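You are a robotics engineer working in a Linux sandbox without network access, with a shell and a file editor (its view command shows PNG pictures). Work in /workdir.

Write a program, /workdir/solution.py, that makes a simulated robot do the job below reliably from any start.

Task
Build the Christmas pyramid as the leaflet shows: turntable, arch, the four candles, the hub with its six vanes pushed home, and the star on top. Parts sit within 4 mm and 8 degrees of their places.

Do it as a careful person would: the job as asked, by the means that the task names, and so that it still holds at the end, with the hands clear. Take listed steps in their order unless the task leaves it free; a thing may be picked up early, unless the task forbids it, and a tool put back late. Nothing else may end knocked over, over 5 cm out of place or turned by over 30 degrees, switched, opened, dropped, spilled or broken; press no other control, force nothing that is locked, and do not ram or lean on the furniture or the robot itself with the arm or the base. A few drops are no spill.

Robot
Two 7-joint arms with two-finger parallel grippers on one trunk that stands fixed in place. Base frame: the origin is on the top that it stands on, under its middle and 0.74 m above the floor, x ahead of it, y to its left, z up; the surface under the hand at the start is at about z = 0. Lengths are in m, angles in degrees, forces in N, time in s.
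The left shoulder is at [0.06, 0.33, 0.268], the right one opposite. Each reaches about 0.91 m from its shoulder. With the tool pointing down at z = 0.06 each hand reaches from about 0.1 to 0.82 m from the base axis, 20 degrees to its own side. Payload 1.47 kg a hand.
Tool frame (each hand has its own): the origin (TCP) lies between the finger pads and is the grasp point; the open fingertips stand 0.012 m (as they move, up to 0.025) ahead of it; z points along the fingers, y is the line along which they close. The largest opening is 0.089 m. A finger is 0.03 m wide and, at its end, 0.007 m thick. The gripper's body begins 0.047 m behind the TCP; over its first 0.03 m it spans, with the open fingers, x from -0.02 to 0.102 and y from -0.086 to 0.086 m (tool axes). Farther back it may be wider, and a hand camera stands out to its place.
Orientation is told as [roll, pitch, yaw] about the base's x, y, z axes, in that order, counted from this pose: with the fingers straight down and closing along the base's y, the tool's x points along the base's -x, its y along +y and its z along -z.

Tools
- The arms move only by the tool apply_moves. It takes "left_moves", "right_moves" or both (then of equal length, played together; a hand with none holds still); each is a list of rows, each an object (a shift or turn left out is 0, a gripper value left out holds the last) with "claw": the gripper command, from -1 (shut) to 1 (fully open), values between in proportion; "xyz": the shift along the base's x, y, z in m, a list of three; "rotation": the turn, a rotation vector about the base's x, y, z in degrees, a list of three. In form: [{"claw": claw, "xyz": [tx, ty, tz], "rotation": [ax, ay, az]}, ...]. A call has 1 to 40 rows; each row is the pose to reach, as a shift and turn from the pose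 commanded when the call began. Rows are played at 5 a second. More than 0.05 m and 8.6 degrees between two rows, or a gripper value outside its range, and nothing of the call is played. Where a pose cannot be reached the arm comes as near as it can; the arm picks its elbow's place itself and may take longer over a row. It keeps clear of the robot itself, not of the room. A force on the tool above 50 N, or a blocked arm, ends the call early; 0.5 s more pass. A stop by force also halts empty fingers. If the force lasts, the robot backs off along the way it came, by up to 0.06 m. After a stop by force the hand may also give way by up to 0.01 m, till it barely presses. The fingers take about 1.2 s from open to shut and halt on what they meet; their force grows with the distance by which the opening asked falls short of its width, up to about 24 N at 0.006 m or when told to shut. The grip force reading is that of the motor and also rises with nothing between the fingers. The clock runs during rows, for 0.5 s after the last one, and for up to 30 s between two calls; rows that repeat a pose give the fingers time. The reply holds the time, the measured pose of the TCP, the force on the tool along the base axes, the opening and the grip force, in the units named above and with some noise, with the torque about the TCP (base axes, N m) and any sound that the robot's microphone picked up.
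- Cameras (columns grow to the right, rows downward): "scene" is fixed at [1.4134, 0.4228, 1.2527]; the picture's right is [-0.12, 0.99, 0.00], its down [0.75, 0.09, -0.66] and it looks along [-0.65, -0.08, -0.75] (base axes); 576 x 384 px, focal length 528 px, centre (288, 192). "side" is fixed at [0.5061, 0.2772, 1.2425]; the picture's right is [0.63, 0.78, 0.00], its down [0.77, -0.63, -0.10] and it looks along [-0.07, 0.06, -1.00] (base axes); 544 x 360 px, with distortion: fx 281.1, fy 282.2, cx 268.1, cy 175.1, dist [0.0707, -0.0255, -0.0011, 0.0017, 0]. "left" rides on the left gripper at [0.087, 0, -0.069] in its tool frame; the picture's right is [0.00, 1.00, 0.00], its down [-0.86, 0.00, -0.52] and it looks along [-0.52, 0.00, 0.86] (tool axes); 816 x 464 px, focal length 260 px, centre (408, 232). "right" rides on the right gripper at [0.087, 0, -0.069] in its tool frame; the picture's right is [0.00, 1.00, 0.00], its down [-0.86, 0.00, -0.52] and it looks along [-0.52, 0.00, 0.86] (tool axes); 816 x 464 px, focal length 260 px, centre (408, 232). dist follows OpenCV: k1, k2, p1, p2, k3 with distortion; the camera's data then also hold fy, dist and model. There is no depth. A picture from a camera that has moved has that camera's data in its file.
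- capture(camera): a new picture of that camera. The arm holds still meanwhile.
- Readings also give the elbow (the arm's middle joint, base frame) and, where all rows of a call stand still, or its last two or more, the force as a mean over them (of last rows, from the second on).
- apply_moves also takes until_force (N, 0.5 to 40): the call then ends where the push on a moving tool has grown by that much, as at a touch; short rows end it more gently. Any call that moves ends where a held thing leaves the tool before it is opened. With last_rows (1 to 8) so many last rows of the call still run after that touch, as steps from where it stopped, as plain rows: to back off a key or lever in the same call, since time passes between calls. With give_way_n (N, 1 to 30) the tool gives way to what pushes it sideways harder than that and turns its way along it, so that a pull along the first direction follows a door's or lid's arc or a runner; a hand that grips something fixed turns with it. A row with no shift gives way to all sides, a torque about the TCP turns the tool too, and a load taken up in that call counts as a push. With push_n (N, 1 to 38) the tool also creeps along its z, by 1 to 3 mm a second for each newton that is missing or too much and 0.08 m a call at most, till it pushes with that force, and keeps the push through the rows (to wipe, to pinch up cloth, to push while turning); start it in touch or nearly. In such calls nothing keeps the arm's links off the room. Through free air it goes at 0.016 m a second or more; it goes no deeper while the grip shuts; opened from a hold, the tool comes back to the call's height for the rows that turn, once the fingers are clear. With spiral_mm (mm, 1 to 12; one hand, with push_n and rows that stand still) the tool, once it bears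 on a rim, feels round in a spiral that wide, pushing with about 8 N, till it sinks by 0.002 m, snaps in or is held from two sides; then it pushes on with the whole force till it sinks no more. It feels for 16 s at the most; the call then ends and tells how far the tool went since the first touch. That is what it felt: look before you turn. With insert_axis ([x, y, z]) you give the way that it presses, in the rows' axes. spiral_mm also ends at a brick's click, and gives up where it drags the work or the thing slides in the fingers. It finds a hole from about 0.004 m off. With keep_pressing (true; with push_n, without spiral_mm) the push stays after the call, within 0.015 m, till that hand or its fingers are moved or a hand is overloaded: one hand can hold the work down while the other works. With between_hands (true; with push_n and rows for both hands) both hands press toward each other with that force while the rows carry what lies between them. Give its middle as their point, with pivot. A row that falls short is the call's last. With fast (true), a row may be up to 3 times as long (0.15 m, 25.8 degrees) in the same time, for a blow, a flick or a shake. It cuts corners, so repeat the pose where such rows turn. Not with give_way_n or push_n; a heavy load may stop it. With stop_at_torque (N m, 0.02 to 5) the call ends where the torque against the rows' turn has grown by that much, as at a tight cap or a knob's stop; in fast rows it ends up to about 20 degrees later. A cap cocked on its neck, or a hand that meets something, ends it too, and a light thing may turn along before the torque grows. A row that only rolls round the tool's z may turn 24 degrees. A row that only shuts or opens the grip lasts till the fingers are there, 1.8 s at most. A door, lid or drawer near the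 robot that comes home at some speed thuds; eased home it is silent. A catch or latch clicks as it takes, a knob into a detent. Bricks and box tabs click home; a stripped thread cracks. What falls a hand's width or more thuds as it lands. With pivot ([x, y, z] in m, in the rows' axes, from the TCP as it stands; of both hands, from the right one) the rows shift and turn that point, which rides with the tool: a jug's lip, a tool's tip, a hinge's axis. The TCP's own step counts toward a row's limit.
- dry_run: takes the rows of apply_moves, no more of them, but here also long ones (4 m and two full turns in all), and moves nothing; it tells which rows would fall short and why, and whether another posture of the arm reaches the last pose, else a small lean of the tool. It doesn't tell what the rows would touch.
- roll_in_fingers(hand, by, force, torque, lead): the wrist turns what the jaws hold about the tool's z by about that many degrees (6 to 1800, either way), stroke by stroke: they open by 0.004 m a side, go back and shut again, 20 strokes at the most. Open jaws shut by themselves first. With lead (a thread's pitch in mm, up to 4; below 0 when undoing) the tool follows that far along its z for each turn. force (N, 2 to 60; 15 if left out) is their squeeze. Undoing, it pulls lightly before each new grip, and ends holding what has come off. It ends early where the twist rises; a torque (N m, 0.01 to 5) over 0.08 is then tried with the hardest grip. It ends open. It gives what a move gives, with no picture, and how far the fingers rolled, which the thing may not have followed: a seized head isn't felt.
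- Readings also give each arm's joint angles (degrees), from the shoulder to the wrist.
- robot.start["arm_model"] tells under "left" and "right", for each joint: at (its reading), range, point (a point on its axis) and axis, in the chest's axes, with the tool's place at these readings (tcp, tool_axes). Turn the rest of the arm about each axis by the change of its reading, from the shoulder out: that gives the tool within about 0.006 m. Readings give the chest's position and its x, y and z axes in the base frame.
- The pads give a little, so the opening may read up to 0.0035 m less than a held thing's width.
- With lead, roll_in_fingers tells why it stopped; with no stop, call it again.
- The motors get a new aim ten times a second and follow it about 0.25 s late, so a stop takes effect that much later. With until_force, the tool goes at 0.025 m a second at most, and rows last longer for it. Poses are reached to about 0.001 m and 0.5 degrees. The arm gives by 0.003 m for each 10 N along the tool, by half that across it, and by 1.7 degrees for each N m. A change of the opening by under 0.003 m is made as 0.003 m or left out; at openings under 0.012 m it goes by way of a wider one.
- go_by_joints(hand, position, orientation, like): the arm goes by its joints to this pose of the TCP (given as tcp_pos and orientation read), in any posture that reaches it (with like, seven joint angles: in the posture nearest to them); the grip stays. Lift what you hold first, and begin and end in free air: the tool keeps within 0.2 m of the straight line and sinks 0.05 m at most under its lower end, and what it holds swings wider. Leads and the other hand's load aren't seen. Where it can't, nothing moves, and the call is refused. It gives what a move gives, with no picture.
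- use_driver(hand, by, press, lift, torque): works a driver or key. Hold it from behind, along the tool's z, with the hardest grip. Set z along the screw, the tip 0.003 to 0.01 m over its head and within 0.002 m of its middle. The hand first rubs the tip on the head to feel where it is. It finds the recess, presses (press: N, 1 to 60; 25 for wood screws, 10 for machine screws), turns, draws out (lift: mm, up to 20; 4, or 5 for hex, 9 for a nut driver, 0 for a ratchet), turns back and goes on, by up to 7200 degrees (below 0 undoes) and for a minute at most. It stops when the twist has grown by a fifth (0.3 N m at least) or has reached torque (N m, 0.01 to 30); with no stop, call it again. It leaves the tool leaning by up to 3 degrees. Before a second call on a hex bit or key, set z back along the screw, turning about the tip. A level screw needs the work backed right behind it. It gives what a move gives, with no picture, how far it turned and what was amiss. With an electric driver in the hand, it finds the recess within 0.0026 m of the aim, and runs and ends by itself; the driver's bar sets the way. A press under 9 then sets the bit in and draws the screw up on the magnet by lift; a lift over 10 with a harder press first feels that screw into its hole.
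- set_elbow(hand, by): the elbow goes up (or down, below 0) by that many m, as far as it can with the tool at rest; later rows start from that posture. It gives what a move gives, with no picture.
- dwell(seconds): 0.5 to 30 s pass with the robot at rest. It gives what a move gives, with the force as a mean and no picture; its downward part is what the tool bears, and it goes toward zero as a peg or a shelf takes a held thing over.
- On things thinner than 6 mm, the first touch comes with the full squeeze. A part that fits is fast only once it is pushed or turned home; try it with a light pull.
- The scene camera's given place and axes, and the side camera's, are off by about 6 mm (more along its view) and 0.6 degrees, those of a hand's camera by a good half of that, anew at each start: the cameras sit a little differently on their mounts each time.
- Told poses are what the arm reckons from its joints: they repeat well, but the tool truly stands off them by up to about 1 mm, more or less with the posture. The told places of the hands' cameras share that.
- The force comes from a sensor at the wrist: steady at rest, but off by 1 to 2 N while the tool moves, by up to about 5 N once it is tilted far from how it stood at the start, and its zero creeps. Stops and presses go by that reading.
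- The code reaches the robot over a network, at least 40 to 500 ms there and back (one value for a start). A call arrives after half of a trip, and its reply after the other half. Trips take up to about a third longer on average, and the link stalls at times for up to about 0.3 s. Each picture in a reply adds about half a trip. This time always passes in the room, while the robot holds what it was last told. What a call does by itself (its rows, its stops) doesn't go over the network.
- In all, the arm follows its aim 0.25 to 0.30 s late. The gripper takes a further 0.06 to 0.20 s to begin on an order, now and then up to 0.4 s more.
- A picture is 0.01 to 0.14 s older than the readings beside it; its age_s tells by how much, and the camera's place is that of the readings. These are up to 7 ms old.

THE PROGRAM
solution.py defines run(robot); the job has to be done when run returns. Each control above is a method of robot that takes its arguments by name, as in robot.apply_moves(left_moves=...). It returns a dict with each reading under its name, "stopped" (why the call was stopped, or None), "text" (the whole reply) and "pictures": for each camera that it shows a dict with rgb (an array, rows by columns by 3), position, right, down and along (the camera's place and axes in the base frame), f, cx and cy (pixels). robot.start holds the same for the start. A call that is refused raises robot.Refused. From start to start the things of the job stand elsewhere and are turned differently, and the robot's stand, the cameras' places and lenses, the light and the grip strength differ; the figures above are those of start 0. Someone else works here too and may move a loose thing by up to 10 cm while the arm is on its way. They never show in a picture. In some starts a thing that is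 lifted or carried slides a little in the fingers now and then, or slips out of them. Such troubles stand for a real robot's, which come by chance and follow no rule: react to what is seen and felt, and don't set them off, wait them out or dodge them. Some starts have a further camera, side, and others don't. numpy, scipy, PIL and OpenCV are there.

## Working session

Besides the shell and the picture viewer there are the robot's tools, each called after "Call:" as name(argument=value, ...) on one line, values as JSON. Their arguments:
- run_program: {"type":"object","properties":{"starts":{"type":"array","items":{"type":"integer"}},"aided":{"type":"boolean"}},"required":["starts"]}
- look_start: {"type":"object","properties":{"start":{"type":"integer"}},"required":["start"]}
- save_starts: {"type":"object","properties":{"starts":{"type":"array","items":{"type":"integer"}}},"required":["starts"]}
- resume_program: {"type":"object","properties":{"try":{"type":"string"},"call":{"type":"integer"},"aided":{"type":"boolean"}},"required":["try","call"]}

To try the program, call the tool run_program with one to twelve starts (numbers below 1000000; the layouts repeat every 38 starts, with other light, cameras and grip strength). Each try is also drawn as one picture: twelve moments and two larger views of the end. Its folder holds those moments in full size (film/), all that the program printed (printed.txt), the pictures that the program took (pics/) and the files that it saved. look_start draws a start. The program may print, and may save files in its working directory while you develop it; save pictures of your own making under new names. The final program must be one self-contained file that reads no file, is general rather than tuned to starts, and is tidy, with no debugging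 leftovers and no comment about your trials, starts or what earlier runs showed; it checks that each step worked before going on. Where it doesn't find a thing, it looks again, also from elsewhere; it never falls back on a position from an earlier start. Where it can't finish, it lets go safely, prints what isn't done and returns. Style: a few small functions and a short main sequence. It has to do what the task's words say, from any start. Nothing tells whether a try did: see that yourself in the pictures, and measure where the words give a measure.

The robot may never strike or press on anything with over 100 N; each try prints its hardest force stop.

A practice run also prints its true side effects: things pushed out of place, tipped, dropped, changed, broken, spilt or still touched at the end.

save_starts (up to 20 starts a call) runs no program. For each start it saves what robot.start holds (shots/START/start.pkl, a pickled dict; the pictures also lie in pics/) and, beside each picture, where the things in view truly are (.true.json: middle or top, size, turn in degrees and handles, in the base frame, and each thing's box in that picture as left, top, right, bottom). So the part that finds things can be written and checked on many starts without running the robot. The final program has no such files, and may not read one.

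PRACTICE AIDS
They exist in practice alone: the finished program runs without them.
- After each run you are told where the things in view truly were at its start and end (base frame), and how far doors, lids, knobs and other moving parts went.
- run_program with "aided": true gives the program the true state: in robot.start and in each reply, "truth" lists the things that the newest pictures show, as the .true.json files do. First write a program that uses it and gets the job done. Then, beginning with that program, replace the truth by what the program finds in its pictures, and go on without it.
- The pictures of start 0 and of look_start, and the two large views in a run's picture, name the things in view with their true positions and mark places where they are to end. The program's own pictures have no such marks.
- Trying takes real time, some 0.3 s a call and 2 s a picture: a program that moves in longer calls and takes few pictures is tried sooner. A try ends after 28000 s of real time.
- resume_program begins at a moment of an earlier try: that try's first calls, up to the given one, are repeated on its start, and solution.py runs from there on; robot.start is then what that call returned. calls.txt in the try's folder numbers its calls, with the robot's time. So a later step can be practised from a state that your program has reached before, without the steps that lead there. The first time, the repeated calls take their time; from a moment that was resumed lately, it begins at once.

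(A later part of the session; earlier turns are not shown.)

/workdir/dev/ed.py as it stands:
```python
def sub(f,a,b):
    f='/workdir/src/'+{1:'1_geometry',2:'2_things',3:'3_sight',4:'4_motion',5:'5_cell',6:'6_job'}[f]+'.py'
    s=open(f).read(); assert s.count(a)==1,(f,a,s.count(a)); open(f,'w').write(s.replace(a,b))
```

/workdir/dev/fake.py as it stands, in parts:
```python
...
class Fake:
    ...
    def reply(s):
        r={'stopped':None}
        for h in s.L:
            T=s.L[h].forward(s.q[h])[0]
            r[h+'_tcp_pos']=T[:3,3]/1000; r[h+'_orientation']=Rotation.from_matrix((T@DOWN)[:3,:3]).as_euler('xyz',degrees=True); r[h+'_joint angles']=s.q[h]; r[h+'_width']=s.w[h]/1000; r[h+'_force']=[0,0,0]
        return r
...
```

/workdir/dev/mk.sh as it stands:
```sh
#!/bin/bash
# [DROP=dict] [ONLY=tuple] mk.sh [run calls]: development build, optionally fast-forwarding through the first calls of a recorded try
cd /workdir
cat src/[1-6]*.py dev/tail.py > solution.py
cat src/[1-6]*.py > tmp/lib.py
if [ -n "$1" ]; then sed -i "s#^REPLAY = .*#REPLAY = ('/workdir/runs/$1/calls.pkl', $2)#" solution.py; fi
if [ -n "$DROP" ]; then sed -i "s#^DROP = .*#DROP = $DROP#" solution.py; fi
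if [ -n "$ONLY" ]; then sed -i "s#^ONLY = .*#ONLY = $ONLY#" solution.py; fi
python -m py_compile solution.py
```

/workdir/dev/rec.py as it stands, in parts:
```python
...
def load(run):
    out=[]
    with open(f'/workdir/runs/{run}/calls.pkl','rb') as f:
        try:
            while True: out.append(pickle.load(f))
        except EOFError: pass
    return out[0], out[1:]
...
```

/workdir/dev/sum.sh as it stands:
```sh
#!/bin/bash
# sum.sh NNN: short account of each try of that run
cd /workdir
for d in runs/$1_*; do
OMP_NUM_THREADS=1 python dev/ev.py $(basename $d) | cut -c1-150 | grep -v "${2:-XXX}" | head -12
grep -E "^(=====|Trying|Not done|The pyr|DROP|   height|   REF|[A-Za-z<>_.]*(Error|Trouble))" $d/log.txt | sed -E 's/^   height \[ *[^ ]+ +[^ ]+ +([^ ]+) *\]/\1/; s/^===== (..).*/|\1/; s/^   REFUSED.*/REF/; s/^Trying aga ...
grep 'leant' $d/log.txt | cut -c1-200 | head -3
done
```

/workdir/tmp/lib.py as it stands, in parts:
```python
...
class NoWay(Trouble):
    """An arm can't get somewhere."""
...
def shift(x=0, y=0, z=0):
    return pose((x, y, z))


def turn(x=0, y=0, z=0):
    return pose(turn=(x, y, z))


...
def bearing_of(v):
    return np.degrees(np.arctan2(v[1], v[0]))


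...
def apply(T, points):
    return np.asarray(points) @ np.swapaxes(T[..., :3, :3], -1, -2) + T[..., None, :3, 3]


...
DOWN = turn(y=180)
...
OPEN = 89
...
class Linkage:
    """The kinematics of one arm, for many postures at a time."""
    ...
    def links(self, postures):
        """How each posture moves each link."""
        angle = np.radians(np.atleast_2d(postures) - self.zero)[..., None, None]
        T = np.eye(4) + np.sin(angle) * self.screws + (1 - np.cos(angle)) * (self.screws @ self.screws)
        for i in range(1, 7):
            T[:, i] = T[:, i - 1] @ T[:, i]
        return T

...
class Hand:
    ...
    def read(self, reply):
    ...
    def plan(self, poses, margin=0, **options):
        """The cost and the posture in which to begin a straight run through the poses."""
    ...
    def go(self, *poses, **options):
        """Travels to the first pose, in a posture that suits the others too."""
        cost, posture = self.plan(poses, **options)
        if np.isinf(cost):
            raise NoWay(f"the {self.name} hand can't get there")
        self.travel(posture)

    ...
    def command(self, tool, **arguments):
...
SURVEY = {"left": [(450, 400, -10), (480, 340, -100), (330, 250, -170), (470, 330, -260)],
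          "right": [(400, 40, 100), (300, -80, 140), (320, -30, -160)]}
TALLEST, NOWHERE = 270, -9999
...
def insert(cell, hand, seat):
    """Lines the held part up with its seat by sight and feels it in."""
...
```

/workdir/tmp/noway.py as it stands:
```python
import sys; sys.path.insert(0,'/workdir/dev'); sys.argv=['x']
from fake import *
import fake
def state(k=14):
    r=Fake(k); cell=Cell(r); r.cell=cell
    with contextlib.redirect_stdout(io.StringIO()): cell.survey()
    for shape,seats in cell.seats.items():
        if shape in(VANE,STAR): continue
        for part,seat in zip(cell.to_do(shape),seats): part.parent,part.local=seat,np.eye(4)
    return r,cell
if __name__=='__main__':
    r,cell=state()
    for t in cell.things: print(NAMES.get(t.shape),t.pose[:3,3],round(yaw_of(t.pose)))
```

```bash
cd /workdir; sed -n '80,120p' dev/tail.py; cat > tmp/e5.py <<'E'
import sys; sys.path.insert(0,'/workdir/dev')
from ed import sub
sub(4,'''    def inverse(self, goal, postures):
''','''    def elbow_height(self, posture):
        return apply(self.links(posture)[0, 2], self.points[3:4])[0, 2]

    def inverse(self, goal, postures):
''')
sub(4,'''                raise NoWay(f"the {self.name} arm was stopped on its way")
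''','''                raise NoWay(f"the {self.name} arm was stopped on its way")
            if abs(sunk := self.linkage.elbow_height(posture) - self.linkage.elbow_height(self.posture)) > 6:
                self.command("set_elbow", hand=self.name, by=sunk / 1000)
''')
E
python tmp/e5.py; dev/mk.sh; cat > tmp/pull4.py <<'E'
import sys; sys.path.insert(0,'/workdir/tmp')
from lib import *
import pickle
np.set_printoptions(precision=0, suppress=True, linewidth=200)
res=pickle.load(open('tmp/arr.pkl','rb')); start=pickle.load(open('shots/0/start.pkl','rb')); LL={h:Linkage(start,h) for h in('left','right')}
print(LL['left'].elbow_height(start['left_joint angles']),start['left_elbow'])
o=[(LL[h].elbow_height(pred)-LL[h].elbow_height(exact),h,run,like,exact-pred) for h,run,like,exact,pred,near,q0,d in res]
print(len(o),[sum(abs(x[0])>t for x in o) for t in (3,4,6,8,12)])
for x in sorted(o,key=lambda x:-abs(x[0]))[:60:2]: print(round(x[0]),*x[1:])
E
python tmp/pull4.py
```

```text
plain_to_do = Cell.to_do
Cell.to_do = lambda cell, shape: [p for p in plain_to_do(cell, shape) if not ONLY or NAMES[shape] in ONLY and cell.attempts[p] < 7]
np.set_printoptions(precision=2, suppress=True, linewidth=200)
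REPLAY = (None, 0)
plain_run = run
def run(robot):
    global DROP, ONLY
    if DROP == 'mixed':
        start = Recorder(None, *REPLAY).start if REPLAY[0] else robot.start
        if int(start['left_joint angles'][0] * 10) % 2: DROP, ONLY = {'vane': 4}, tuple(NAMES.values())
        else: DROP, ONLY = dict(turntable=1, arch=1, candle=2, hub=1, star=1), ('turntable', 'arch', 'candle', 'hub', 'star')
    with open('log.txt', 'w', buffering=1) as f, contextlib.redirect_stdout(f):
        try: plain_run(Recorder(robot, *REPLAY))
        except Exception: traceback.print_exc(file=f)
563.7980703583074 [0.0591, 0.2959, 0.5641]
5639 [np.int64(118), np.int64(69), np.int64(31), np.int64(21), np.int64(10)]
22 left t388 [108. -69. -31. 155. -29.  91. 137.] [ 9. -4. -4. -1. -5.  4.  7.]
20 left t517 [113. -83. -26. 161. -26. 101.  43.] [ 9. -4. -3. -1. -4.  4.  7.]
17 left t399 [107. -74. -28. 157. -27.  94. 136.] [ 7. -3. -3. -1. -4.  3.  6.]
14 left t528 [120. -86. -26. 145. -29. 117.  46.] [ 6. -3. -1. -1. -1.  3.  5.]
13 left 1008 [107. -79. -25. 160. -24.  97.  59.] [ 6. -2. -3. -0. -3.  2.  5.]
11 left t400 [108. -79. -25. 160. -24.  97.  59.] [ 5. -2. -2. -0. -3.  2.  4.]
11 left t399 [110. -69. -23. 145. -22. 101. 136.] [ 6. -2. -2. -0. -3.  2.  5.]
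10 left t518 [-45.  37.  62.  84. -33.  78.  65.] [-3.  4.  7. -0. -5.  2.  3.]
9 left t449 [-31.  47.  55.  81. -39.  72.  68.] [-3.  3.  5. -0. -5.  2.  2.]
8 left t400 [-33.  47.  56.  82. -40.  72.  73.] [-2.  3.  5. -0. -4.  2.  2.]
8 left t387 [-31.  49.  57.  79. -41.  74.  88.] [-2.  3.  5. -0. -4.  2.  2.]
7 left t531 [-44.  32.  48.  98. -27.  62.  83.] [-5.  3.  7. -0. -5.  2.  3.]
7 left t449 [-37. -44.  30. 135.  26. 132. -57.] [-5. -2.  3. -0.  0.  2. -4.]
7 left t449 [-46. -44.  46. 142.  34. 121. -62.] [-3. -2.  2. -0.  0.  1. -2.]
-6 left t449 [-31. -70.  59. 156.  47. 108. -63.] [ 1.  1. -1.  0. -1. -1.  1.]
-6 left t384 [ 67.  38. -28. 101. -50. 135. 132.] [-27.  -2.  33.  -2.  -5.  12.  11.]
6 left t446 [-46.  29.  54.  91. -19.  81.  34.] [-4.  3.  6. -0. -4.  1.  2.]
6 left t441 [107. -81. -23. 161. -23.  98.  68.] [ 3. -1. -1. -0. -1.  1.  2.]
5 left t400 [111. -73. -20. 148. -20. 103.  59.] [ 4. -1. -1. -0. -1.  1.  3.]
5 left t528 [121. -67. -16. 146. -15. 100.  54.] [ 5. -1. -2. -0. -2.  1.  4.]
5 left t530 [ -15.  -38.   27.  131.   16.   84. -145.] [-6. -2.  4. -0.  3.  1. -3.]
5 left t525 [-47.  36.  60.  86. -31.  77.  54.] [-2.  2.  4. -0. -3.  1.  2.]
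5 left t518 [121. -64. -16. 145. -15.  98.  74.] [ 5. -1. -2. -0. -2.  1.  4.]
5 left t391 [-32.  34.  41.  92. -24.  63.  77.] [-4.  2.  6. -0. -4.  1.  2.]
5 left t448 [-26.  42.  44.  68. -28.  81.  67.] [-3.  2.  6. -0. -4.  1.  2.]
5 left t449 [-35.  36.  48.  94. -29.  64.  59.] [-3.  2.  4. -0. -3.  1.  2.]
5 left t449 [-35.  35.  48.  94. -29.  64.  59.] [-3.  2.  4. -0. -3.  1.  2.]
5 left t517 [-66.  21.  58.  88. -25.  94.  68.] [-5.  3.  8. -0. -3.  1.  3.]
5 left t395 [-38.  35.  42.  92. -25.  63.  80.] [-4.  2.  5. -0. -4.  1.  2.]
4 left t517 [-38.  39.  63.  99. -38.  66.  72.] [-1.  2.  2. -0. -2.  1.  1.]
```

```bash
cd /workdir; sed -i 's/self.linkage.elbow_height(self.posture)) > 6:/self.linkage.elbow_height(self.posture)) > 8:/' src/4_motion.py; ONLY="('turntable','arch')" dev/mk.sh; grep -n "^ONLY" solution.py
```

```text
1705:ONLY = ('turntable','arch')
```

Call:
run_program(starts=[517,555,528,399], aided=true)

```text
start 517: the program ran to its end; ended at 204 s after 106 calls; force stops 0; side effects: none; picture: runs/042_start517/film.png
truly, at the start (base frame, m): pyramid turntable middle [0.123, 0.19, 0.098], turned 59.0 degrees; pyramid arch middle [0.141, 0.071, 0.094], turned 45.0 degrees; pyramid hub middle [0.392, -0.016, 0.019], turned 22.0 degrees; pyramid star middle [0.29, 0.005, 0.026], turned -144.0 degrees; pyramid vane middle [0.612, 0.213, 0.055], turned -54.0 degrees; pyramid vane middle [0.66, 0.248, 0.055], turned -54.0 degrees; pyramid vane middle [0.708, 0.284, 0.055], turned -54.0 degrees; pyramid vane middle [0.582, 0.253, 0.055], turned -54.0 degrees; pyramid vane middle [0.631, 0.288, 0.055], turned -54.0 degrees; pyramid vane middle [0.679, 0.324, 0.055], turned -54.0 degrees; pyramid candle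 middle [0.528, 0.379, 0.049], turned 44.0 degrees; pyramid candle middle [0.558, 0.409, 0.049], turned 44.0 degrees; pyramid candle middle [0.588, 0.438, 0.049], turned 44.0 degrees; pyramid candle middle [0.618, 0.468, 0.049], turned 44.0 degrees; leaflet middle [0.367, 0.516, 0.133], turned 46.0 degrees; candle block middle [0.573, 0.424, 0.012], turned 44.0 degrees
truly, at the end (base frame, m): pyramid turntable middle [0.365, 0.202, 0.12], turned 165.0 degrees; pyramid arch middle [0.364, 0.202, 0.102], turned 45.0 degrees; pyramid hub middle [0.392, -0.016, 0.019], turned 22.0 degrees; pyramid star middle [0.29, 0.005, 0.026], turned -144.0 degrees; pyramid vane middle [0.612, 0.213, 0.055], turned -54.0 degrees; pyramid vane middle [0.66, 0.248, 0.055], turned -54.0 degrees; pyramid vane middle [0.708, 0.284, 0.055], turned -54.0 degrees; pyramid vane middle [0.582, 0.253, 0.055], turned -54.0 degrees; pyramid vane middle [0.631, 0.288, 0.055], turned -54.0 degrees; pyramid vane middle [0.679, 0.324, 0.055], turned -54.0 degrees; pyramid candle middle [0.528, 0.379, 0.049], turned 44.0 degrees; pyramid candle middle [0.558, 0.409, 0.049], turned 44.0 degrees; pyramid candle middle [0.588, 0.438, 0.049], turned 44.0 degrees; pyramid candle middle [0.618, 0.468, 0.049], turned 44.0 degrees; leaflet middle [0.367, 0.516, 0.133], turned 46.0 degrees

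start 555: the program ran to its end; ended at 193 s after 107 calls; force stops 0; side effects: none; picture: runs/042_start555/film.png
truly, at the start (base frame, m): pyramid turntable middle [0.123, 0.19, 0.098], turned 59.0 degrees; pyramid arch middle [0.141, 0.071, 0.094], turned 45.0 degrees; pyramid hub middle [0.392, -0.016, 0.019], turned 22.0 degrees; pyramid star middle [0.29, 0.005, 0.026], turned -144.0 degrees; pyramid vane middle [0.612, 0.213, 0.055], turned -54.0 degrees; pyramid vane middle [0.66, 0.248, 0.055], turned -54.0 degrees; pyramid vane middle [0.708, 0.284, 0.055], turned -54.0 degrees; pyramid vane middle [0.582, 0.253, 0.055], turned -54.0 degrees; pyramid vane middle [0.631, 0.288, 0.055], turned -54.0 degrees; pyramid vane middle [0.679, 0.324, 0.055], turned -54.0 degrees; pyramid candle middle [0.528, 0.379, 0.049], turned 44.0 degrees; pyramid candle middle [0.558, 0.409, 0.049], turned 44.0 degrees; pyramid candle middle [0.588, 0.438, 0.049], turned 44.0 degrees; pyramid candle middle [0.618, 0.468, 0.049], turned 44.0 degrees; leaflet middle [0.367, 0.516, 0.133], turned 46.0 degrees; pyramid base middle [0.364, 0.202, 0.019], turned 45.0 degrees
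truly, at the end (base frame, m): pyramid turntable middle [0.364, 0.201, 0.12], turned 165.0 degrees; pyramid arch middle [0.364, 0.202, 0.102], turned 45.0 degrees; pyramid hub middle [0.392, -0.016, 0.019], turned 22.0 degrees; pyramid star middle [0.29, 0.005, 0.026], turned -144.0 degrees; pyramid vane middle [0.612, 0.213, 0.055], turned -54.0 degrees; pyramid vane middle [0.66, 0.248, 0.055], turned -54.0 degrees; pyramid vane middle [0.708, 0.284, 0.055], turned -54.0 degrees; pyramid vane middle [0.582, 0.253, 0.055], turned -54.0 degrees; pyramid vane middle [0.631, 0.288, 0.055], turned -54.0 degrees; pyramid vane middle [0.679, 0.324, 0.055], turned -54.0 degrees; pyramid candle middle [0.528, 0.379, 0.049], turned 44.0 degrees; pyramid candle middle [0.558, 0.409, 0.049], turned 44.0 degrees; pyramid candle middle [0.588, 0.438, 0.049], turned 44.0 degrees; pyramid candle middle [0.618, 0.468, 0.049], turned 44.0 degrees; leaflet middle [0.367, 0.516, 0.133], turned 46.0 degrees

start 528: the program ran to its end; ended at 178 s after 83 calls; force stops 0; side effects: none; picture: runs/042_start528/film.png
truly, at the start (base frame, m): pyramid turntable middle [0.124, 0.188, 0.098], turned -148.0 degrees; pyramid arch middle [0.151, 0.067, 0.094], turned 49.0 degrees; pyramid hub middle [0.387, -0.033, 0.019], turned 53.0 degrees; pyramid star middle [0.596, 0.151, 0.026], turned 34.0 degrees; pyramid vane middle [0.601, 0.307, 0.055], turned -68.0 degrees; pyramid vane middle [0.657, 0.329, 0.055], turned -68.0 degrees; pyramid vane middle [0.713, 0.352, 0.055], turned -68.0 degrees; pyramid vane middle [0.583, 0.353, 0.055], turned -68.0 degrees; pyramid vane middle [0.638, 0.376, 0.055], turned -68.0 degrees; pyramid vane middle [0.694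, 0.398, 0.055], turned -68.0 degrees; pyramid candle middle [0.49, 0.391, 0.049], turned 40.0 degrees; pyramid candle middle [0.522, 0.418, 0.049], turned 40.0 degrees; pyramid candle middle [0.554, 0.445, 0.049], turned 40.0 degrees; pyramid candle middle [0.587, 0.472, 0.049], turned 40.0 degrees; candle block middle [0.538, 0.432, 0.012], turned 40.0 degrees; leaflet middle [0.541, 0.69, 0.133], turned 53.0 degrees
truly, at the end (base frame, m): pyramid turntable middle [0.4, 0.237, 0.12], turned -105.0 degrees; pyramid arch middle [0.399, 0.237, 0.102], turned 45.0 degrees; pyramid hub middle [0.387, -0.033, 0.019], turned 53.0 degrees; pyramid star middle [0.596, 0.151, 0.026], turned 34.0 degrees; pyramid vane middle [0.601, 0.307, 0.055], turned -68.0 degrees; pyramid vane middle [0.657, 0.329, 0.055], turned -68.0 degrees; pyramid vane middle [0.713, 0.352, 0.055], turned -68.0 degrees; pyramid vane middle [0.583, 0.353, 0.055], turned -68.0 degrees; pyramid vane middle [0.638, 0.376, 0.055], turned -68.0 degrees; pyramid vane middle [0.694, 0.398, 0.055], turned -68.0 degrees; pyramid candle middle [0.49, 0.391, 0.049], turned 40.0 degrees; pyramid candle middle [0.522, 0.418, 0.049], turned 40.0 degrees; pyramid candle middle [0.554, 0.445, 0.049], turned 40.0 degrees; pyramid candle middle [0.587, 0.472, 0.049], turned 40.0 degrees; leaflet middle [0.541, 0.69, 0.133], turned 53.0 degrees; candle block middle [0.538, 0.432, 0.012], turned 40.0 degrees

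start 399: the program ran to its end; ended at 254 s after 108 calls; force stops 0; side effects: none; picture: runs/042_start399/film.png
truly, at the start (base frame, m): pyramid turntable middle [0.202, 0.104, 0.112], turned 39.0 degrees; pyramid arch middle [0.152, 0.166, 0.094], turned 39.0 degrees; pyramid hub middle [0.383, -0.002, 0.019], turned 58.0 degrees; pyramid star middle [0.29, -0.114, 0.026], turned 83.0 degrees; pyramid vane middle [0.689, 0.319, 0.055], turned -31.0 degrees; pyramid vane middle [0.72, 0.371, 0.055], turned -31.0 degrees; pyramid vane middle [0.751, 0.422, 0.055], turned -31.0 degrees; pyramid vane middle [0.646, 0.345, 0.055], turned -31.0 degrees; pyramid vane middle [0.677, 0.397, 0.055], turned -31.0 degrees; pyramid vane middle [0.709, 0.448, 0.055], turned -31.0 degrees; pyramid candle middle [0.486, 0.363, 0.049], turned 68.0 degrees; pyramid candle middle [0.502, 0.402, 0.049], turned 68.0 degrees; pyramid candle middle [0.518, 0.441, 0.049], turned 68.0 degrees; pyramid candle middle [0.534, 0.48, 0.049], turned 68.0 degrees; leaflet middle [0.357, 0.639, 0.133], turned 39.0 degrees; candle block middle [0.51, 0.421, 0.012], turned 68.0 degrees
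truly, at the end (base frame, m): pyramid turntable middle [0.399, 0.237, 0.12], turned -14.0 degrees; pyramid arch middle [0.4, 0.237, 0.102], turned 45.0 degrees; pyramid hub middle [0.383, -0.002, 0.019], turned 58.0 degrees; pyramid star middle [0.29, -0.114, 0.026], turned 83.0 degrees; pyramid vane middle [0.689, 0.319, 0.055], turned -31.0 degrees; pyramid vane middle [0.72, 0.371, 0.055], turned -31.0 degrees; pyramid vane middle [0.751, 0.422, 0.055], turned -31.0 degrees; pyramid vane middle [0.646, 0.345, 0.055], turned -31.0 degrees; pyramid vane middle [0.677, 0.397, 0.055], turned -31.0 degrees; pyramid vane middle [0.709, 0.448, 0.055], turned -31.0 degrees; pyramid candle middle [0.486, 0.363, 0.049], turned 68.0 degrees; pyramid candle middle [0.502, 0.402, 0.049], turned 68.0 degrees; pyramid candle middle [0.518, 0.441, 0.049], turned 68.0 degrees; pyramid candle middle [0.534, 0.48, 0.049], turned 68.0 degrees; leaflet middle [0.357, 0.639, 0.133], turned 39.0 degrees; candle block middle [0.51, 0.421, 0.012], turned 68.0 degrees
```

```bash
cd /workdir; dev/sum.sh 042; grep -B1 -A3 "set_elb" runs/042_*/log.txt | grep -v capture | grep -v "   see" | cut -c1-230 | head -40; grep -E "go_by_j left|leant" runs/042_start517/log.txt | sed -n 7,16p | cut -c1-200;  grep -E "go_by_j left|leant" runs/042_start555/log.txt | sed -n 7,16p | cut -c1-200
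```

```text
== 042_start399
  [26] right EMPTY at [201.5 103.3 237.8] apply_moves t 69.7
  [54] right turntable in hand [-0.3  0.6 77. ] -> [ 0.   0.1 88.6] tilt 0 apply_moves tcp [201.9 104.1 238.6]
  vane radii None
|tu !turntable slipped out of the fingers. |tu 0.3 |ar -0.0 The pyramid is built. 

== 042_start517
  vane radii None
|tu -0.1 |ar REF REF REF REF REF REF REF REF REF REF REF REF 17.1 0.8 The pyramid is built. 

== 042_start528
  vane radii None
|tu -0.0 |ar 0.0 The pyramid is built. 

== 042_start555
  vane radii None
|tu -0.3 |ar REF REF REF REF REF REF REF REF REF REF REF REF 0.1 The pyramid is built. 

runs/042_start399/log.txt-   [43 284s/21.4] go_by_j left t=124.8 [367.3  95.3 204.9] [-30.9, 8.5, -77.1] F [0.0, -0.1, 0.2] w 88.8 [ -28  102  121  104  -56  127 -160] 
runs/042_start399/log.txt:   [44 286s/1.9] set_elb left t=125.8 [367.5  95.4 204.9] [-30.7, 8.4, -77.0] F [0.3, -0.1, 0.0] w 88.8  
runs/042_start399/log.txt-   [45 292s/6.0] go_by_j left t=129.3 [317.8 449.9 470.4] [-0.2, 0.2, 95.0] F [0.1, 0.0, -0.1] w 88.8 [ -35  -30    6  104    3  106 -114] 
runs/042_start399/log.txt-   [46 293s/1.5] go_by_j left t=130.3 [318.4 510.1 390.8] [0.0, 0.3, 94.9] F [0.1, 0.3, 0.2] w 88.8 [ -40  -30    3  118    2   92 -122] 
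runs/042_start399/log.txt-   [47 295s/2.1] apply_m right t=131.9 [ 369.6 -384.3  390.9] [-0.1, 0.2, 137.5] F [0.3, 0.4, -0.2] w 45.2  
--
runs/042_start517/log.txt-   [24 172s/2.1] go_by_j left t=69.6 [123.9 189.1 234.5] [0.1, -0.1, 118.3] F [0.1, -0.4, -0.5] w 44.8 [117 -85 -27 160 -27 102  46] 
runs/042_start517/log.txt:   [25 174s/1.4] set_elb left t=70.8 [124.2 188.9 234.9] [0.0, -0.1, 118.3] F [0.5, -0.4, -0.3] w 44.8  
runs/042_start517/log.txt-   [27 180s/3.3] apply_m left t=73.6 [123.4 188.7 199.8] [0.1, -0.2, 118.3] F [0.0, -0.3, -0.5] w 44.8  
--
runs/042_start528/log.txt-   [26 174s/1.6] go_by_j left t=70.0 [125.  187.7 234.8] [0.2, -0.4, 121.9] F [0.1, -0.2, 0.4] w 44.9 [115 -84 -27 160 -27 102  48] 
runs/042_start528/log.txt:   [27 176s/2.1] set_elb left t=71.4 [125.  187.8 235.3] [-0.1, -0.1, 122.0] F [-0.5, -0.9, 0.5] w 44.9  
runs/042_start528/log.txt-   [29 181s/3.6] apply_m left t=74.1 [123.8 188.8 199.8] [0.1, -0.3, 121.9] F [0.3, -0.1, 0.0] w 44.9  
--
runs/042_start555/log.txt-   [25 172s/1.8] go_by_j left t=68.4 [123.3 189.4 234.3] [0.1, 0.0, 118.4] F [0.0, -0.3, -0.1] w 45.1 [117 -85 -27 160 -27 102  46] 
runs/042_start555/log.txt:   [26 174s/1.4] set_elb left t=69.5 [123.7 189.1 234.7] [0.0, -0.1, 118.4] F [0.0, -0.4, -0.2] w 45.1  
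runs/042_start555/log.txt-   [28 180s/3.8] apply_m left t=72.2 [123.6 188.9 199.7] [0.1, -0.1, 118.4] F [0.0, -0.5, -0.1] w 45.1  
   [22 167s/4.7] go_by_j left t=66.7 [ 89.3  17.5 391.1] [-0.2, 0.2, 134.5] F [0.1, -0.2, -0.1] w 44.8 [ 84 -30   0 118   0  92  39] 
   [23 170s/2.8] go_by_j left t=68.2 [124.  128.4 314.9] [-0.1, 0.0, 118.5] F [0.4, -0.4, -0.3] w 44.8 [116 -62 -23 142 -20  97  40] 
   [24 172s/2.1] go_by_j left t=69.6 [123.9 189.1 234.5] [0.1, -0.1, 118.3] F [0.1, -0.4, -0.5] w 44.8 [117 -85 -27 160 -27 102  46] 
   [32 222s/14.8] go_by_j left t=90.7 [124.  188.4 376. ] [0.1, -0.3, 118.4] F [-0.1, -0.1, -1.1] w 5.9 [119 -68 -18 134 -18 113  44] 
   [33 226s/4.0] go_by_j left t=92.4 [101.9  17.7 390.8] [0.0, -0.2, 135.4] F [0.2, -0.3, -0.7] w 5.9 [ 83 -30   0 118   0  92  38] 
   [34 229s/3.1] go_by_j left t=93.9 [251.3  80.2 390.7] [0.0, 0.0, -179.7] F [0.3, -0.1, -1.1] w 5.9 [ 53 -30   0 118   0  92  53] 
   [35 232s/2.8] go_by_j left t=95.4 [364.6 201.4 246.1] [-0.1, -0.2, -135.0] F [0.2, -0.1, -1.1] w 5.9 [ 26 -28  -2 140  -1  68  69] 
   [48 285s/4.4] go_by_j left t=117.7 [317.6 510.7 391.1] [0.0, 0.0, -76.5] F [0.3, -0.1, -0.4] w 44.8 [-35 -30   0 118   0  92  68] 
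   [59 329s/2.9] go_by_j left t=140.3 [289.2 354.9 347. ] [2.6, -11.3, -65.1] F [0.3, 0.0, 0.3] w 44.8 [-44 -56  13 139  23  95  81] 
   [60 332s/2.2] go_by_j left t=141.7 [282.3 306.5 302. ] [1.5, -15.3, -56.4] F [0.1, -0.1, -0.1] w 44.8 [-48 -68  20 149  34  97  88] 
   [23 168s/5.0] go_by_j left t=65.6 [ 89.   16.9 390.1] [0.0, -0.1, 134.1] F [-0.1, -0.2, -0.2] w 45.1 [ 85 -30   0 118   0  92  39] 
   [24 171s/3.0] go_by_j left t=67.1 [123.9 128.8 314.7] [0.1, -0.1, 118.2] F [-0.1, -0.2, 0.0] w 45.1 [116 -62 -23 142 -20  97  40] 
   [25 172s/1.8] go_by_j left t=68.4 [123.3 189.4 234.3] [0.1, 0.0, 118.4] F [0.0, -0.3, -0.1] w 45.1 [117 -85 -27 160 -27 102  46] 
   [33 221s/14.7] go_by_j left t=89.4 [123.7 189.3 374.5] [0.0, -0.3, 118.5] F [-0.2, -0.4, -1.1] w 5.9 [120 -69 -18 134 -18 113  44] 
   [34 226s/4.4] go_by_j left t=91.2 [101.3  18.  390. ] [0.0, 0.1, 135.3] F [0.0, -0.3, -1.0] w 5.9 [ 82 -30   0 118   0  92  38] 
   [35 229s/3.2] go_by_j left t=92.8 [251.9  81.  389.9] [0.2, 0.0, -179.9] F [0.0, -0.5, -0.8] w 5.9 [ 53 -30   0 118   0  92  53] 
   [36 231s/2.5] go_by_j left t=94.2 [366.1 202.3 246.9] [-0.1, -0.5, -134.9] F [0.0, -0.5, -0.9] w 5.9 [ 25 -28  -3 140  -1  68  69] 
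   [49 281s/3.9] go_by_j left t=114.9 [316.7 511.  390.8] [0.0, 0.1, -76.8] F [-0.1, -0.4, -0.2] w 44.8 [-35 -30   0 118   0  92  68] 
   [60 322s/1.9] go_by_j left t=136.8 [287.9 355.9 345.7] [2.8, -11.5, -64.9] F [0.7, -0.2, -0.5] w 44.8 [-44 -56  13 139  23  95  81] 
   [61 325s/2.3] go_by_j left t=138.0 [280.5 307.2 300.7] [1.6, -15.3, -56.4] F [0.7, -0.2, -0.2] w 44.8 [-48 -69  20 150  34  97  88] 
```

```bash
cd /workdir; sed -i 's/^PULL = 0.064 .*/PULL = 0.05  # by about this share the robot draws a posture that is asked for toward that one/' src/4_motion.py; grep -vE "^   see|capture" runs/042_start399/log.txt | sed -n '18,52p' | cut -c1-200
```

```text
===== turntable
choose turntable right 19 pitch 0 grip 0 pad [ 0. 10.] 48
   [19 148s/31.0] apply_m right t=56.2 [319.7 -30.4 320.1] [0.2, -0.3, -160.0] F [0.4, 0.3, -0.2] w 44.9  
   [20 152s/3.1] go_by_j right t=58.3 [203.6 103.2 247.6] [-0.2, -0.2, -141.2] F [0.3, 0.0, -0.1] w 44.9 [ 72  -3   0 117   0  66  33] 
   [22 158s/4.4] apply_m right t=61.7 [201.1 104.7 212.8] [0.1, 0.2, -140.2] F [0.5, 0.2, -0.1] w 44.9  
   [24 164s/3.8] apply_m right t=64.9 [201.2 103.5 186.7] [0.1, 0.2, -140.2] F [0.2, 0.2, 0.0] w 44.9  
   [25 167s/2.7] apply_m right t=66.5 [201.2 103.6 187.2] [0.1, 0.2, -140.2] F [0.1, 0.4, 0.0] w 5.9  
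   [26 173s/6.1] apply_m right t=69.7 [201.5 103.3 237.8] [0.1, 0.3, -140.2] F [0.4, 0.3, 0.0] w 0.0  stopped in row 12 (right hand): the held thing left the tool; the commanded pose is now the measur
Trying again, as the turntable slipped out of the fingers.
   [27 175s/2.7] go_by_j right t=71.0 [201.4 102.9 308. ] [0.1, 0.3, -140.2] F [0.1, 0.2, -0.3] w 0.0 [ 70  -5   2 109   0  75  32] 
   [28 180s/4.2] go_by_j right t=73.5 [ 369.5 -384.9  390.7] [-0.1, 0.2, 137.9] F [0.4, 0.4, -0.3] w 0.0 [-10 -30   0 118   0  92  32] 
   [29 188s/6.4] go_by_j left t=78.5 [313.7 270.6 467.2] [53.3, -3.2, 122.1] F [0.3, 0.3, 0.0] w 88.8 [-12  -2   3  88  28 142 -51] 
   [30 194s/5.7] go_by_j left t=81.8 [ 79.1  90.  386.7] [-2.2, -3.0, -5.0] F [0.0, 0.1, 0.1] w 88.8 [120 -50 -16 128 -16  98 -79] 
   [31 196s/1.8] go_by_j left t=83.1 [142.7 117.3 319.2] [-0.1, 0.1, -13.1] F [0.0, 0.1, -0.1] w 88.8 [135 -69 -32 138 -31 105 -79] 
   [33 201s/2.8] go_by_j left t=85.1 [120.8  64.6 378. ] [-2.1, -1.7, 36.0] F [0.2, 0.3, 0.0] w 88.8 [ 98 -41 -11 126 -10  93 -56] 
   [34 204s/2.5] go_by_j left t=86.5 [187.8  44.6 319.2] [0.4, -0.1, 77.0] F [0.1, 0.1, -0.1] w 88.8 [ 67 -32  -1 131   0  81 -37] 
   [36 210s/4.1] go_by_j left t=89.2 [260.1  89.9 320.4] [0.0, 0.0, 167.1] F [-0.1, 0.1, 0.1] w 88.8 [ 83 -36 -24 131 -14  83  52] 
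   [38 229s/10.5] go_by_j left t=98.0 [ 216.  -115.9  485.6] [29.2, -19.4, 130.2] F [-0.1, 0.5, -0.5] w 88.8 [ 57  16  -6  58  36 119  21] 
   [39 236s/7.1] go_by_j left t=102.2 [216.3 181.7 232.4] [-9.7, 32.6, -103.0] F [0.2, 0.2, -0.4] w 88.8 [ -26   81  122  133  -40  135 -156] 
   [40 240s/3.8] go_by_j left t=104.4 [193.6 229.  466.1] [-9.2, 11.2, -105.8] F [0.1, 0.3, -0.1] w 88.8 [ -29   67  153  102  -19  145 -159] 
   [41 243s/3.4] go_by_j left t=105.8 [216.  161.1 319.9] [-0.2, 0.0, -102.8] F [-0.1, 0.4, 0.3] w 88.8 [ -28   92  149  133  -43  130 -160] 
      maybe [203.18 103.97  98.02] 0 1100 0.32
      maybe [203.25 103.71 110.14] 0 1155 0.58
      maybe [203.22 103.79 111.83] 0 1165 0.6
      maybe [203.21 103.8  111.81] 0 1165 0.6
      maybe [203.21 103.79 111.82] 0 1165 0.6
      maybe [203.21 103.79 111.82] 0 1165 0.6
      maybe [201.52 102.93 112.04] 2 1166 0.51
      maybe [203.2  103.78 111.83] 0 1168 0.6
      maybe [203.21 103.79 111.79] 0 1164 0.6
      maybe [205.76 104.64 111.82] 2 1162 0.49
find turntable [203.32 103.35  13.79] -81.3 177 4
===== turntable
choose turntable right 25 pitch 0 grip 0 pad [ 0. 10.] 48
   [43 284s/21.4] go_by_j left t=124.8 [367.3  95.3 204.9] [-30.9, 8.5, -77.1] F [0.0, -0.1, 0.2] w 88.8 [ -28  102  121  104  -56  127 -160] 
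```

```bash
cd /workdir; dev/mk.sh; cat > tmp/vc.py <<'E'
import sys; sys.path.insert(0,'/workdir/tmp')
from noway import *
r,cell=state(19)
for h in cell.hands: r.q[h.name]=h.parked.astype(float); h.read(r.reply())
def c(hand,x,y,yaw):
    cost,q=hand.plan([shift(x, y, TALLEST + 50) @ turn(z=yaw) @ DOWN], margin=25, width=OPEN)
    return '-' if np.isinf(cost) else f'{cost:.0f}'+('*' if abs(q[2])>75 else '')
for hand in cell.hands: print(hand.name,[c(hand,x,y,yaw+f) for f in (0,180) for x,y,yaw in SURVEY[hand.name]])
for site in [(202,104),(124,188),(400,237),(300,-100),(650,300),(550,450),(250,380),(100,-50),(480,60),(300,600)]:
    o=[]
    for hand in cell.hands:
        way=np.array(site)-hand.linkage.points[0,:2]
        o.append([c(hand,*(site-60*turn(z=yaw)[:2,0]),yaw) for yaw in bearing_of(way)+np.arange(45,360,90)])
    print(site,*o)
E
OMP_NUM_THREADS=1 python tmp/vc.py
```

```text
left ['43', '8', '18', '8', '2', '10', '-', '10']
right ['13', '9', '6', '6', '10', '35']
(202, 104) ['40', '14', '22', '156*'] ['13', '8', '-', '13']
(124, 188) ['-', '34', '33', '-'] ['13', '-', '-', '-']
(400, 237) ['35', '6', '5', '18'] ['13', '-', '-', '13']
(300, -100) ['13', '10', '9', '13'] ['13', '5', '6', '13']
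(650, 300) ['13', '20', '20', '13'] ['-', '-', '-', '-']
(550, 450) ['13', '5', '5', '13'] ['-', '-', '-', '-']
(250, 380) ['-', '-', '31', '18'] ['-', '-', '-', '-']
(100, -50) ['-', '-', '12', '13'] ['156*', '9', '-', '-']
(480, 60) ['13', '7', '7', '13'] ['13', '7', '7', '13']
(300, 600) ['13', '4', '4', '13'] ['-', '-', '-', '-']
```

```bash
cd /workdir; cat > tmp/e6.py <<'E'
import sys; sys.path.insert(0,'/workdir/dev')
from ed import sub
sub(4,'''    def go(self, *poses, **options):
        """Travels to the first pose, in a posture that suits the others too."""
        cost, posture = self.plan(poses, **options)
        if np.isinf(cost):
''','''    def go(self, *poses, limit=np.inf, **options):
        """Travels to the first pose, in a posture that suits the others too and costs less than the limit."""
        cost, posture = self.plan(poses, **options)
        if cost >= limit:
''')
sub(5,'''@ DOWN, margin=25, width=OPEN)''','''@ DOWN, limit=100, margin=25, width=OPEN)''')
sub(5,'''that can be reached high above all things."""''','''that are easily reached, high above all things."""''')
E
python tmp/e6.py; dev/mk.sh; cat src/[1-6]*.py | grep -v "# DEV" > tmp/clean.py; python -m pyflakes tmp/clean.py 2>&1 | head; awk 'length>120{print FILENAME": "FNR}' tmp/clean.py; grep -n "print" tmp/clean.py; cat src/1_geometry.py
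```

```text
python3.13: No module named pyflakes
1419:    footprint = points * (1, 1, 0) + (0, 0, 9)
1420:    way = shift(*max(ring(30, 0), key=lambda way: sum(room(footprint + share * way) for share in (0.2, 1, 1.5))))
1602:            print(f"Trying again, as {trouble}.")
1619:    print(f"Not done, as {reason}. Not in place: {left or 'nothing that was seen'}.")
1627:        print("The pyramid is built.")
"""Builds the Christmas pyramid from the parts on the table, as the leaflet shows.

Every thing is a small solid model. It is found by its colour in the pictures of the hand cameras
and then fitted to their edges; the same models keep the arms clear. Lengths are in mm, angles in
degrees, and a pose is a 4 x 4 matrix.
"""
import contextlib
import copy
import functools
import itertools
from collections import Counter, namedtuple

import cv2
import numpy as np
from numpy.linalg import inv, norm
from scipy.ndimage import binary_opening, maximum_filter
from scipy.sparse.csgraph import dijkstra
from scipy.spatial import ConvexHull
from scipy.spatial.distance import cdist
from scipy.spatial.transform import Rotation


class Hopeless(Exception):
    """The job can't be finished."""


class Trouble(Exception):
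    """A step did not work."""


class NoWay(Trouble):
    """An arm can't get somewhere."""


class Missing(Trouble):
    """A thing has to be looked for again."""

    def __init__(self, thing, why="is not where it was"):
        super().__init__(f"the {NAMES[thing.shape]} {why}")
        self.thing = thing


# ---------------------------------------------------------------- geometry

RANDOM = np.random.default_rng(0)
AROUND = Rotation.random(120, RANDOM).apply((0, 0, 1))


def pose(at=(0, 0, 0), turn=(0, 0, 0)):
    T = np.tile(np.eye(4), (*np.shape(at)[:-1], 1, 1))
    T[..., :3, :3], T[..., :3, 3] = Rotation.from_rotvec(turn, degrees=True).as_matrix(), at
    return T


def pose_of_axes(at, axes):
    return pose(at, Rotation.from_matrix(np.transpose(axes)).as_rotvec(degrees=True))


def shift(x=0, y=0, z=0):
    return pose((x, y, z))


def turn(x=0, y=0, z=0):
    return pose(turn=(x, y, z))


def turn_of(T):
    return Rotation.from_matrix(T[..., :3, :3]).as_rotvec(degrees=True)


def bearing_of(v):
    return np.degrees(np.arctan2(v[1], v[0]))


def yaw_of(T):
    return bearing_of(T[:, 0])


def tilt_of(T):
    return np.degrees(np.arccos(np.clip(T[2, 2], -1, 1)))


def level(T):
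    """The pose set upright, if it leans only a little."""
    return shift(*T[:3, 3]) @ turn(z=yaw_of(T)) if tilt_of(T) < 10 else T


def apply(T, points):
    return np.asarray(points) @ np.swapaxes(T[..., :3, :3], -1, -2) + T[..., None, :3, 3]


def unit(v):
    return v / np.maximum(norm(v, axis=-1, keepdims=True), 1e-9)


def in_batches(function, items):
    """The function's results for many items, worked out a few at a time to spare memory."""
    if len(items) <= 1000:
        return function(items)
    return np.concatenate([function(items[i:i + 1000]) for i in range(0, len(items), 1000)])


def one_per_cell(places, size):
    """The indices of the first place in each cell of a grid."""
    return np.unique(places // size, axis=0, return_index=True)[1]


class Frame:
    """A pose within a parent frame. With a shape it is a thing that is seen and kept clear of."""

    def __init__(self, local=np.eye(4), parent=None, shape=None):
        self.local, self.parent, self.shape = local, parent, shape

    @property
    def pose(self):
        return self.parent.pose @ self.local if self.parent else self.local

    @property
    def chain(self):
        """This frame and those that carry it."""
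        return [self, *(self.parent.chain if self.parent else ())]

    @property
    def stack(self):
        """This thing and the things that it stands on."""
        return [frame for frame in self.chain if frame.shape]

    @property
    def holder(self):
        """The thing that this frame is fixed to, if any."""
        return next((frame for frame in self.chain[1:] if frame.shape), None)

    def rides_on(self, frame):
        return frame in self.chain

    def attach(self, parent):
        self.local, self.parent = inv(parent.pose) @ self.pose, parent

    def hides(self, eye, points):
        back = inv(self.pose)
        return self.shape.hides(apply(back, [eye])[0], apply(back, points))


class Shape:
    """Convex solids, each a stack of corner loops, and marks: (loop, normal) drawn on their faces."""

    def __init__(self, solids, marks=()):
        self.solids = [np.asarray(loops, float) for loops in solids]
        edges, planes = zip(*map(self.edges_and_planes, self.solids))
        self.planes = np.vstack(planes)
        self.first = np.cumsum([0] + [len(p) for p in planes[:-1]])
        corners = np.vstack([loops.reshape(-1, 3) for loops in self.solids])
        self.centre = (corners.min(0) + corners.max(0)) / 2
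        self.radius = norm(corners - self.centre, axis=1).max()
        edges = np.vstack(edges)
        middle, seam = edges[:, :2].mean(1), False
        for face, across in ((edges[:, 2], edges[:, 3]), (edges[:, 3], edges[:, 2])):
            under, over = (self.distance(middle + 0.6 * across + k * face) for k in (-0.6, 0.6))
            seam = seam | ((under < 0) & (over > 0))
        drawn = [np.stack([loop, np.roll(loop, -1, 0), loop * 0 + n, loop * 0 + n], 1) for loop, n in marks]
        self.start, self.end, self.face1, self.face2 = np.vstack([edges[~seam], *drawn]).transpose(1, 0, 2)
        self.sharp = (self.face1 * self.face2).sum(1) < 0.6
        self.sharp[(~seam).sum():] = True
        self.points = np.linspace(self.start, self.end, 13).reshape(-1, 3)

    @staticmethod
    def edges_and_planes(loops):
        """Edges as (start, end, normal, normal) and bounding planes as (normal, offset)."""
        after = np.roll(loops, -1, 1)
        sides = unit(np.cross(after[:-1] - loops[1:], after[1:] - loops[:-1]))
        caps = unit(np.cross(loops, after).sum(1))[[0, -1], None].repeat(loops.shape[1], 1)
        faces, on = np.vstack([caps[:1], sides, caps[1:]]), np.vstack([loops[:1], loops])
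        faces *= np.sign(((on - loops.mean((0, 1))) * faces).sum(2))[..., None]
        around = np.stack([loops, after, faces[:-1], faces[1:]], 2)
        along = np.stack([loops[:-1], loops[1:], faces[1:-1], np.roll(faces[1:-1], 1, 1)], 2)
        normals = np.vstack([faces.reshape(-1, 3), np.eye(3), -np.eye(3)])
        planes = np.c_[normals, (loops @ normals.T).max((0, 1))]
        return np.vstack([around, along]).reshape(-1, 4, 3), np.unique(planes.round(5), axis=0)

    def distance(self, points):
        """A lower bound of each point's distance from the shape, below zero inside it."""
        heights = lambda points: points @ self.planes[:, :3].T - self.planes[:, 3]
        return in_batches(lambda points: np.maximum.reduceat(heights(points), self.first, 1).min(1), points)

    def contour(self, eye, project, spacing):
        """Points on the edges that face the eye, evenly spaced in the projection, and the edges' directions."""
        front1, front2 = (((eye - self.start) * normal).sum(1) > 0 for normal in (self.face1, self.face2))
        shown = (front1 != front2) | (front1 & self.sharp)
        end, back = self.end[shown], (self.start - self.end)[shown]
        length = norm(project(end + back) - project(end), axis=1).clip(1e-6, 600)
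        marks = np.arange(spacing / 2, length.sum(), spacing)
        k = np.searchsorted(length.cumsum(), marks)
        points = end[k] + back[k] * ((length.cumsum()[k] - marks) / length[k])[:, None]
        seen = ~self.hides(eye, points)
        return points[seen], unit(back[k])[seen]

    def contours(self):
        """Equally many contour points, and their directions, as seen from each side AROUND."""
        found = [np.array(self.contour(self.centre + 400 * side, lambda p: np.cross(p, side), 2)) for side in AROUND]
        return np.stack([each[:, np.linspace(0, each.shape[1] - 1, 32, dtype=int)] for each in found], 1)

    def inner(self):
        """Some points within the shape."""
        points = self.centre + self.radius * RANDOM.uniform(-1, 1, (20000, 3))
        return points[self.distance(points) < -1][:16]

    def hides(self, eye, points):
        """Which of the points have the shape between them and the eye."""
        rays = points - eye
        hidden = norm(np.cross(unit(rays), self.centre - eye), axis=1) < self.radius
        rate = rays[hidden] @ self.planes[:, :3].T + 1e-9
        cut = (self.planes[:, 3] - 0.2 - self.planes[:, :3] @ eye) / rate
        enters = np.maximum.reduceat(np.where(rate < 0, cut, 0), self.first, 1).clip(0)
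        leaves = np.minimum.reduceat(np.where(rate > 0, cut, 1), self.first, 1).clip(None, 1)
        hidden[hidden] = (enters < leaves).any(1)
        return hidden


def ring(r, z, x=0, y=0, n=24):
    a = (np.arange(n) + 0.5) * 2 * np.pi / n
    return np.c_[x + r * np.cos(a), y + r * np.sin(a), np.full(n, z)]


def oblong(w, d, z, x=0, y=0):
    return np.array([(x + i * w / 2, y + j * d / 2, z) for i, j in ((1, 1), (-1, 1), (-1, -1), (1, -1))])


def lathe(profile, x=0, y=0, n=24):
    return np.array([ring(r, z, x, y, n) for r, z in profile])


def box(w, d, z0, z1, x=0, y=0):
    return np.array([oblong(w, d, z, x, y) for z in (z0, z1)])


def slab(w, d, corner=6):
    """A board with rounded corners."""
    loops = lathe([(corner, 0), (corner, 12)], n=16)
    return loops + np.sign(loops) * (w / 2 - corner, d / 2 - corner, 0)


def plate(outline, thickness, y=0):
    """An outline in the x-z plane, given a thickness."""
    return np.array([[(x, y + side * thickness / 2, z) for x, z in outline] for side in (-1, 1)])


def mirrored(half):
    return half + [(-x, z) for x, z in reversed(half)]
```

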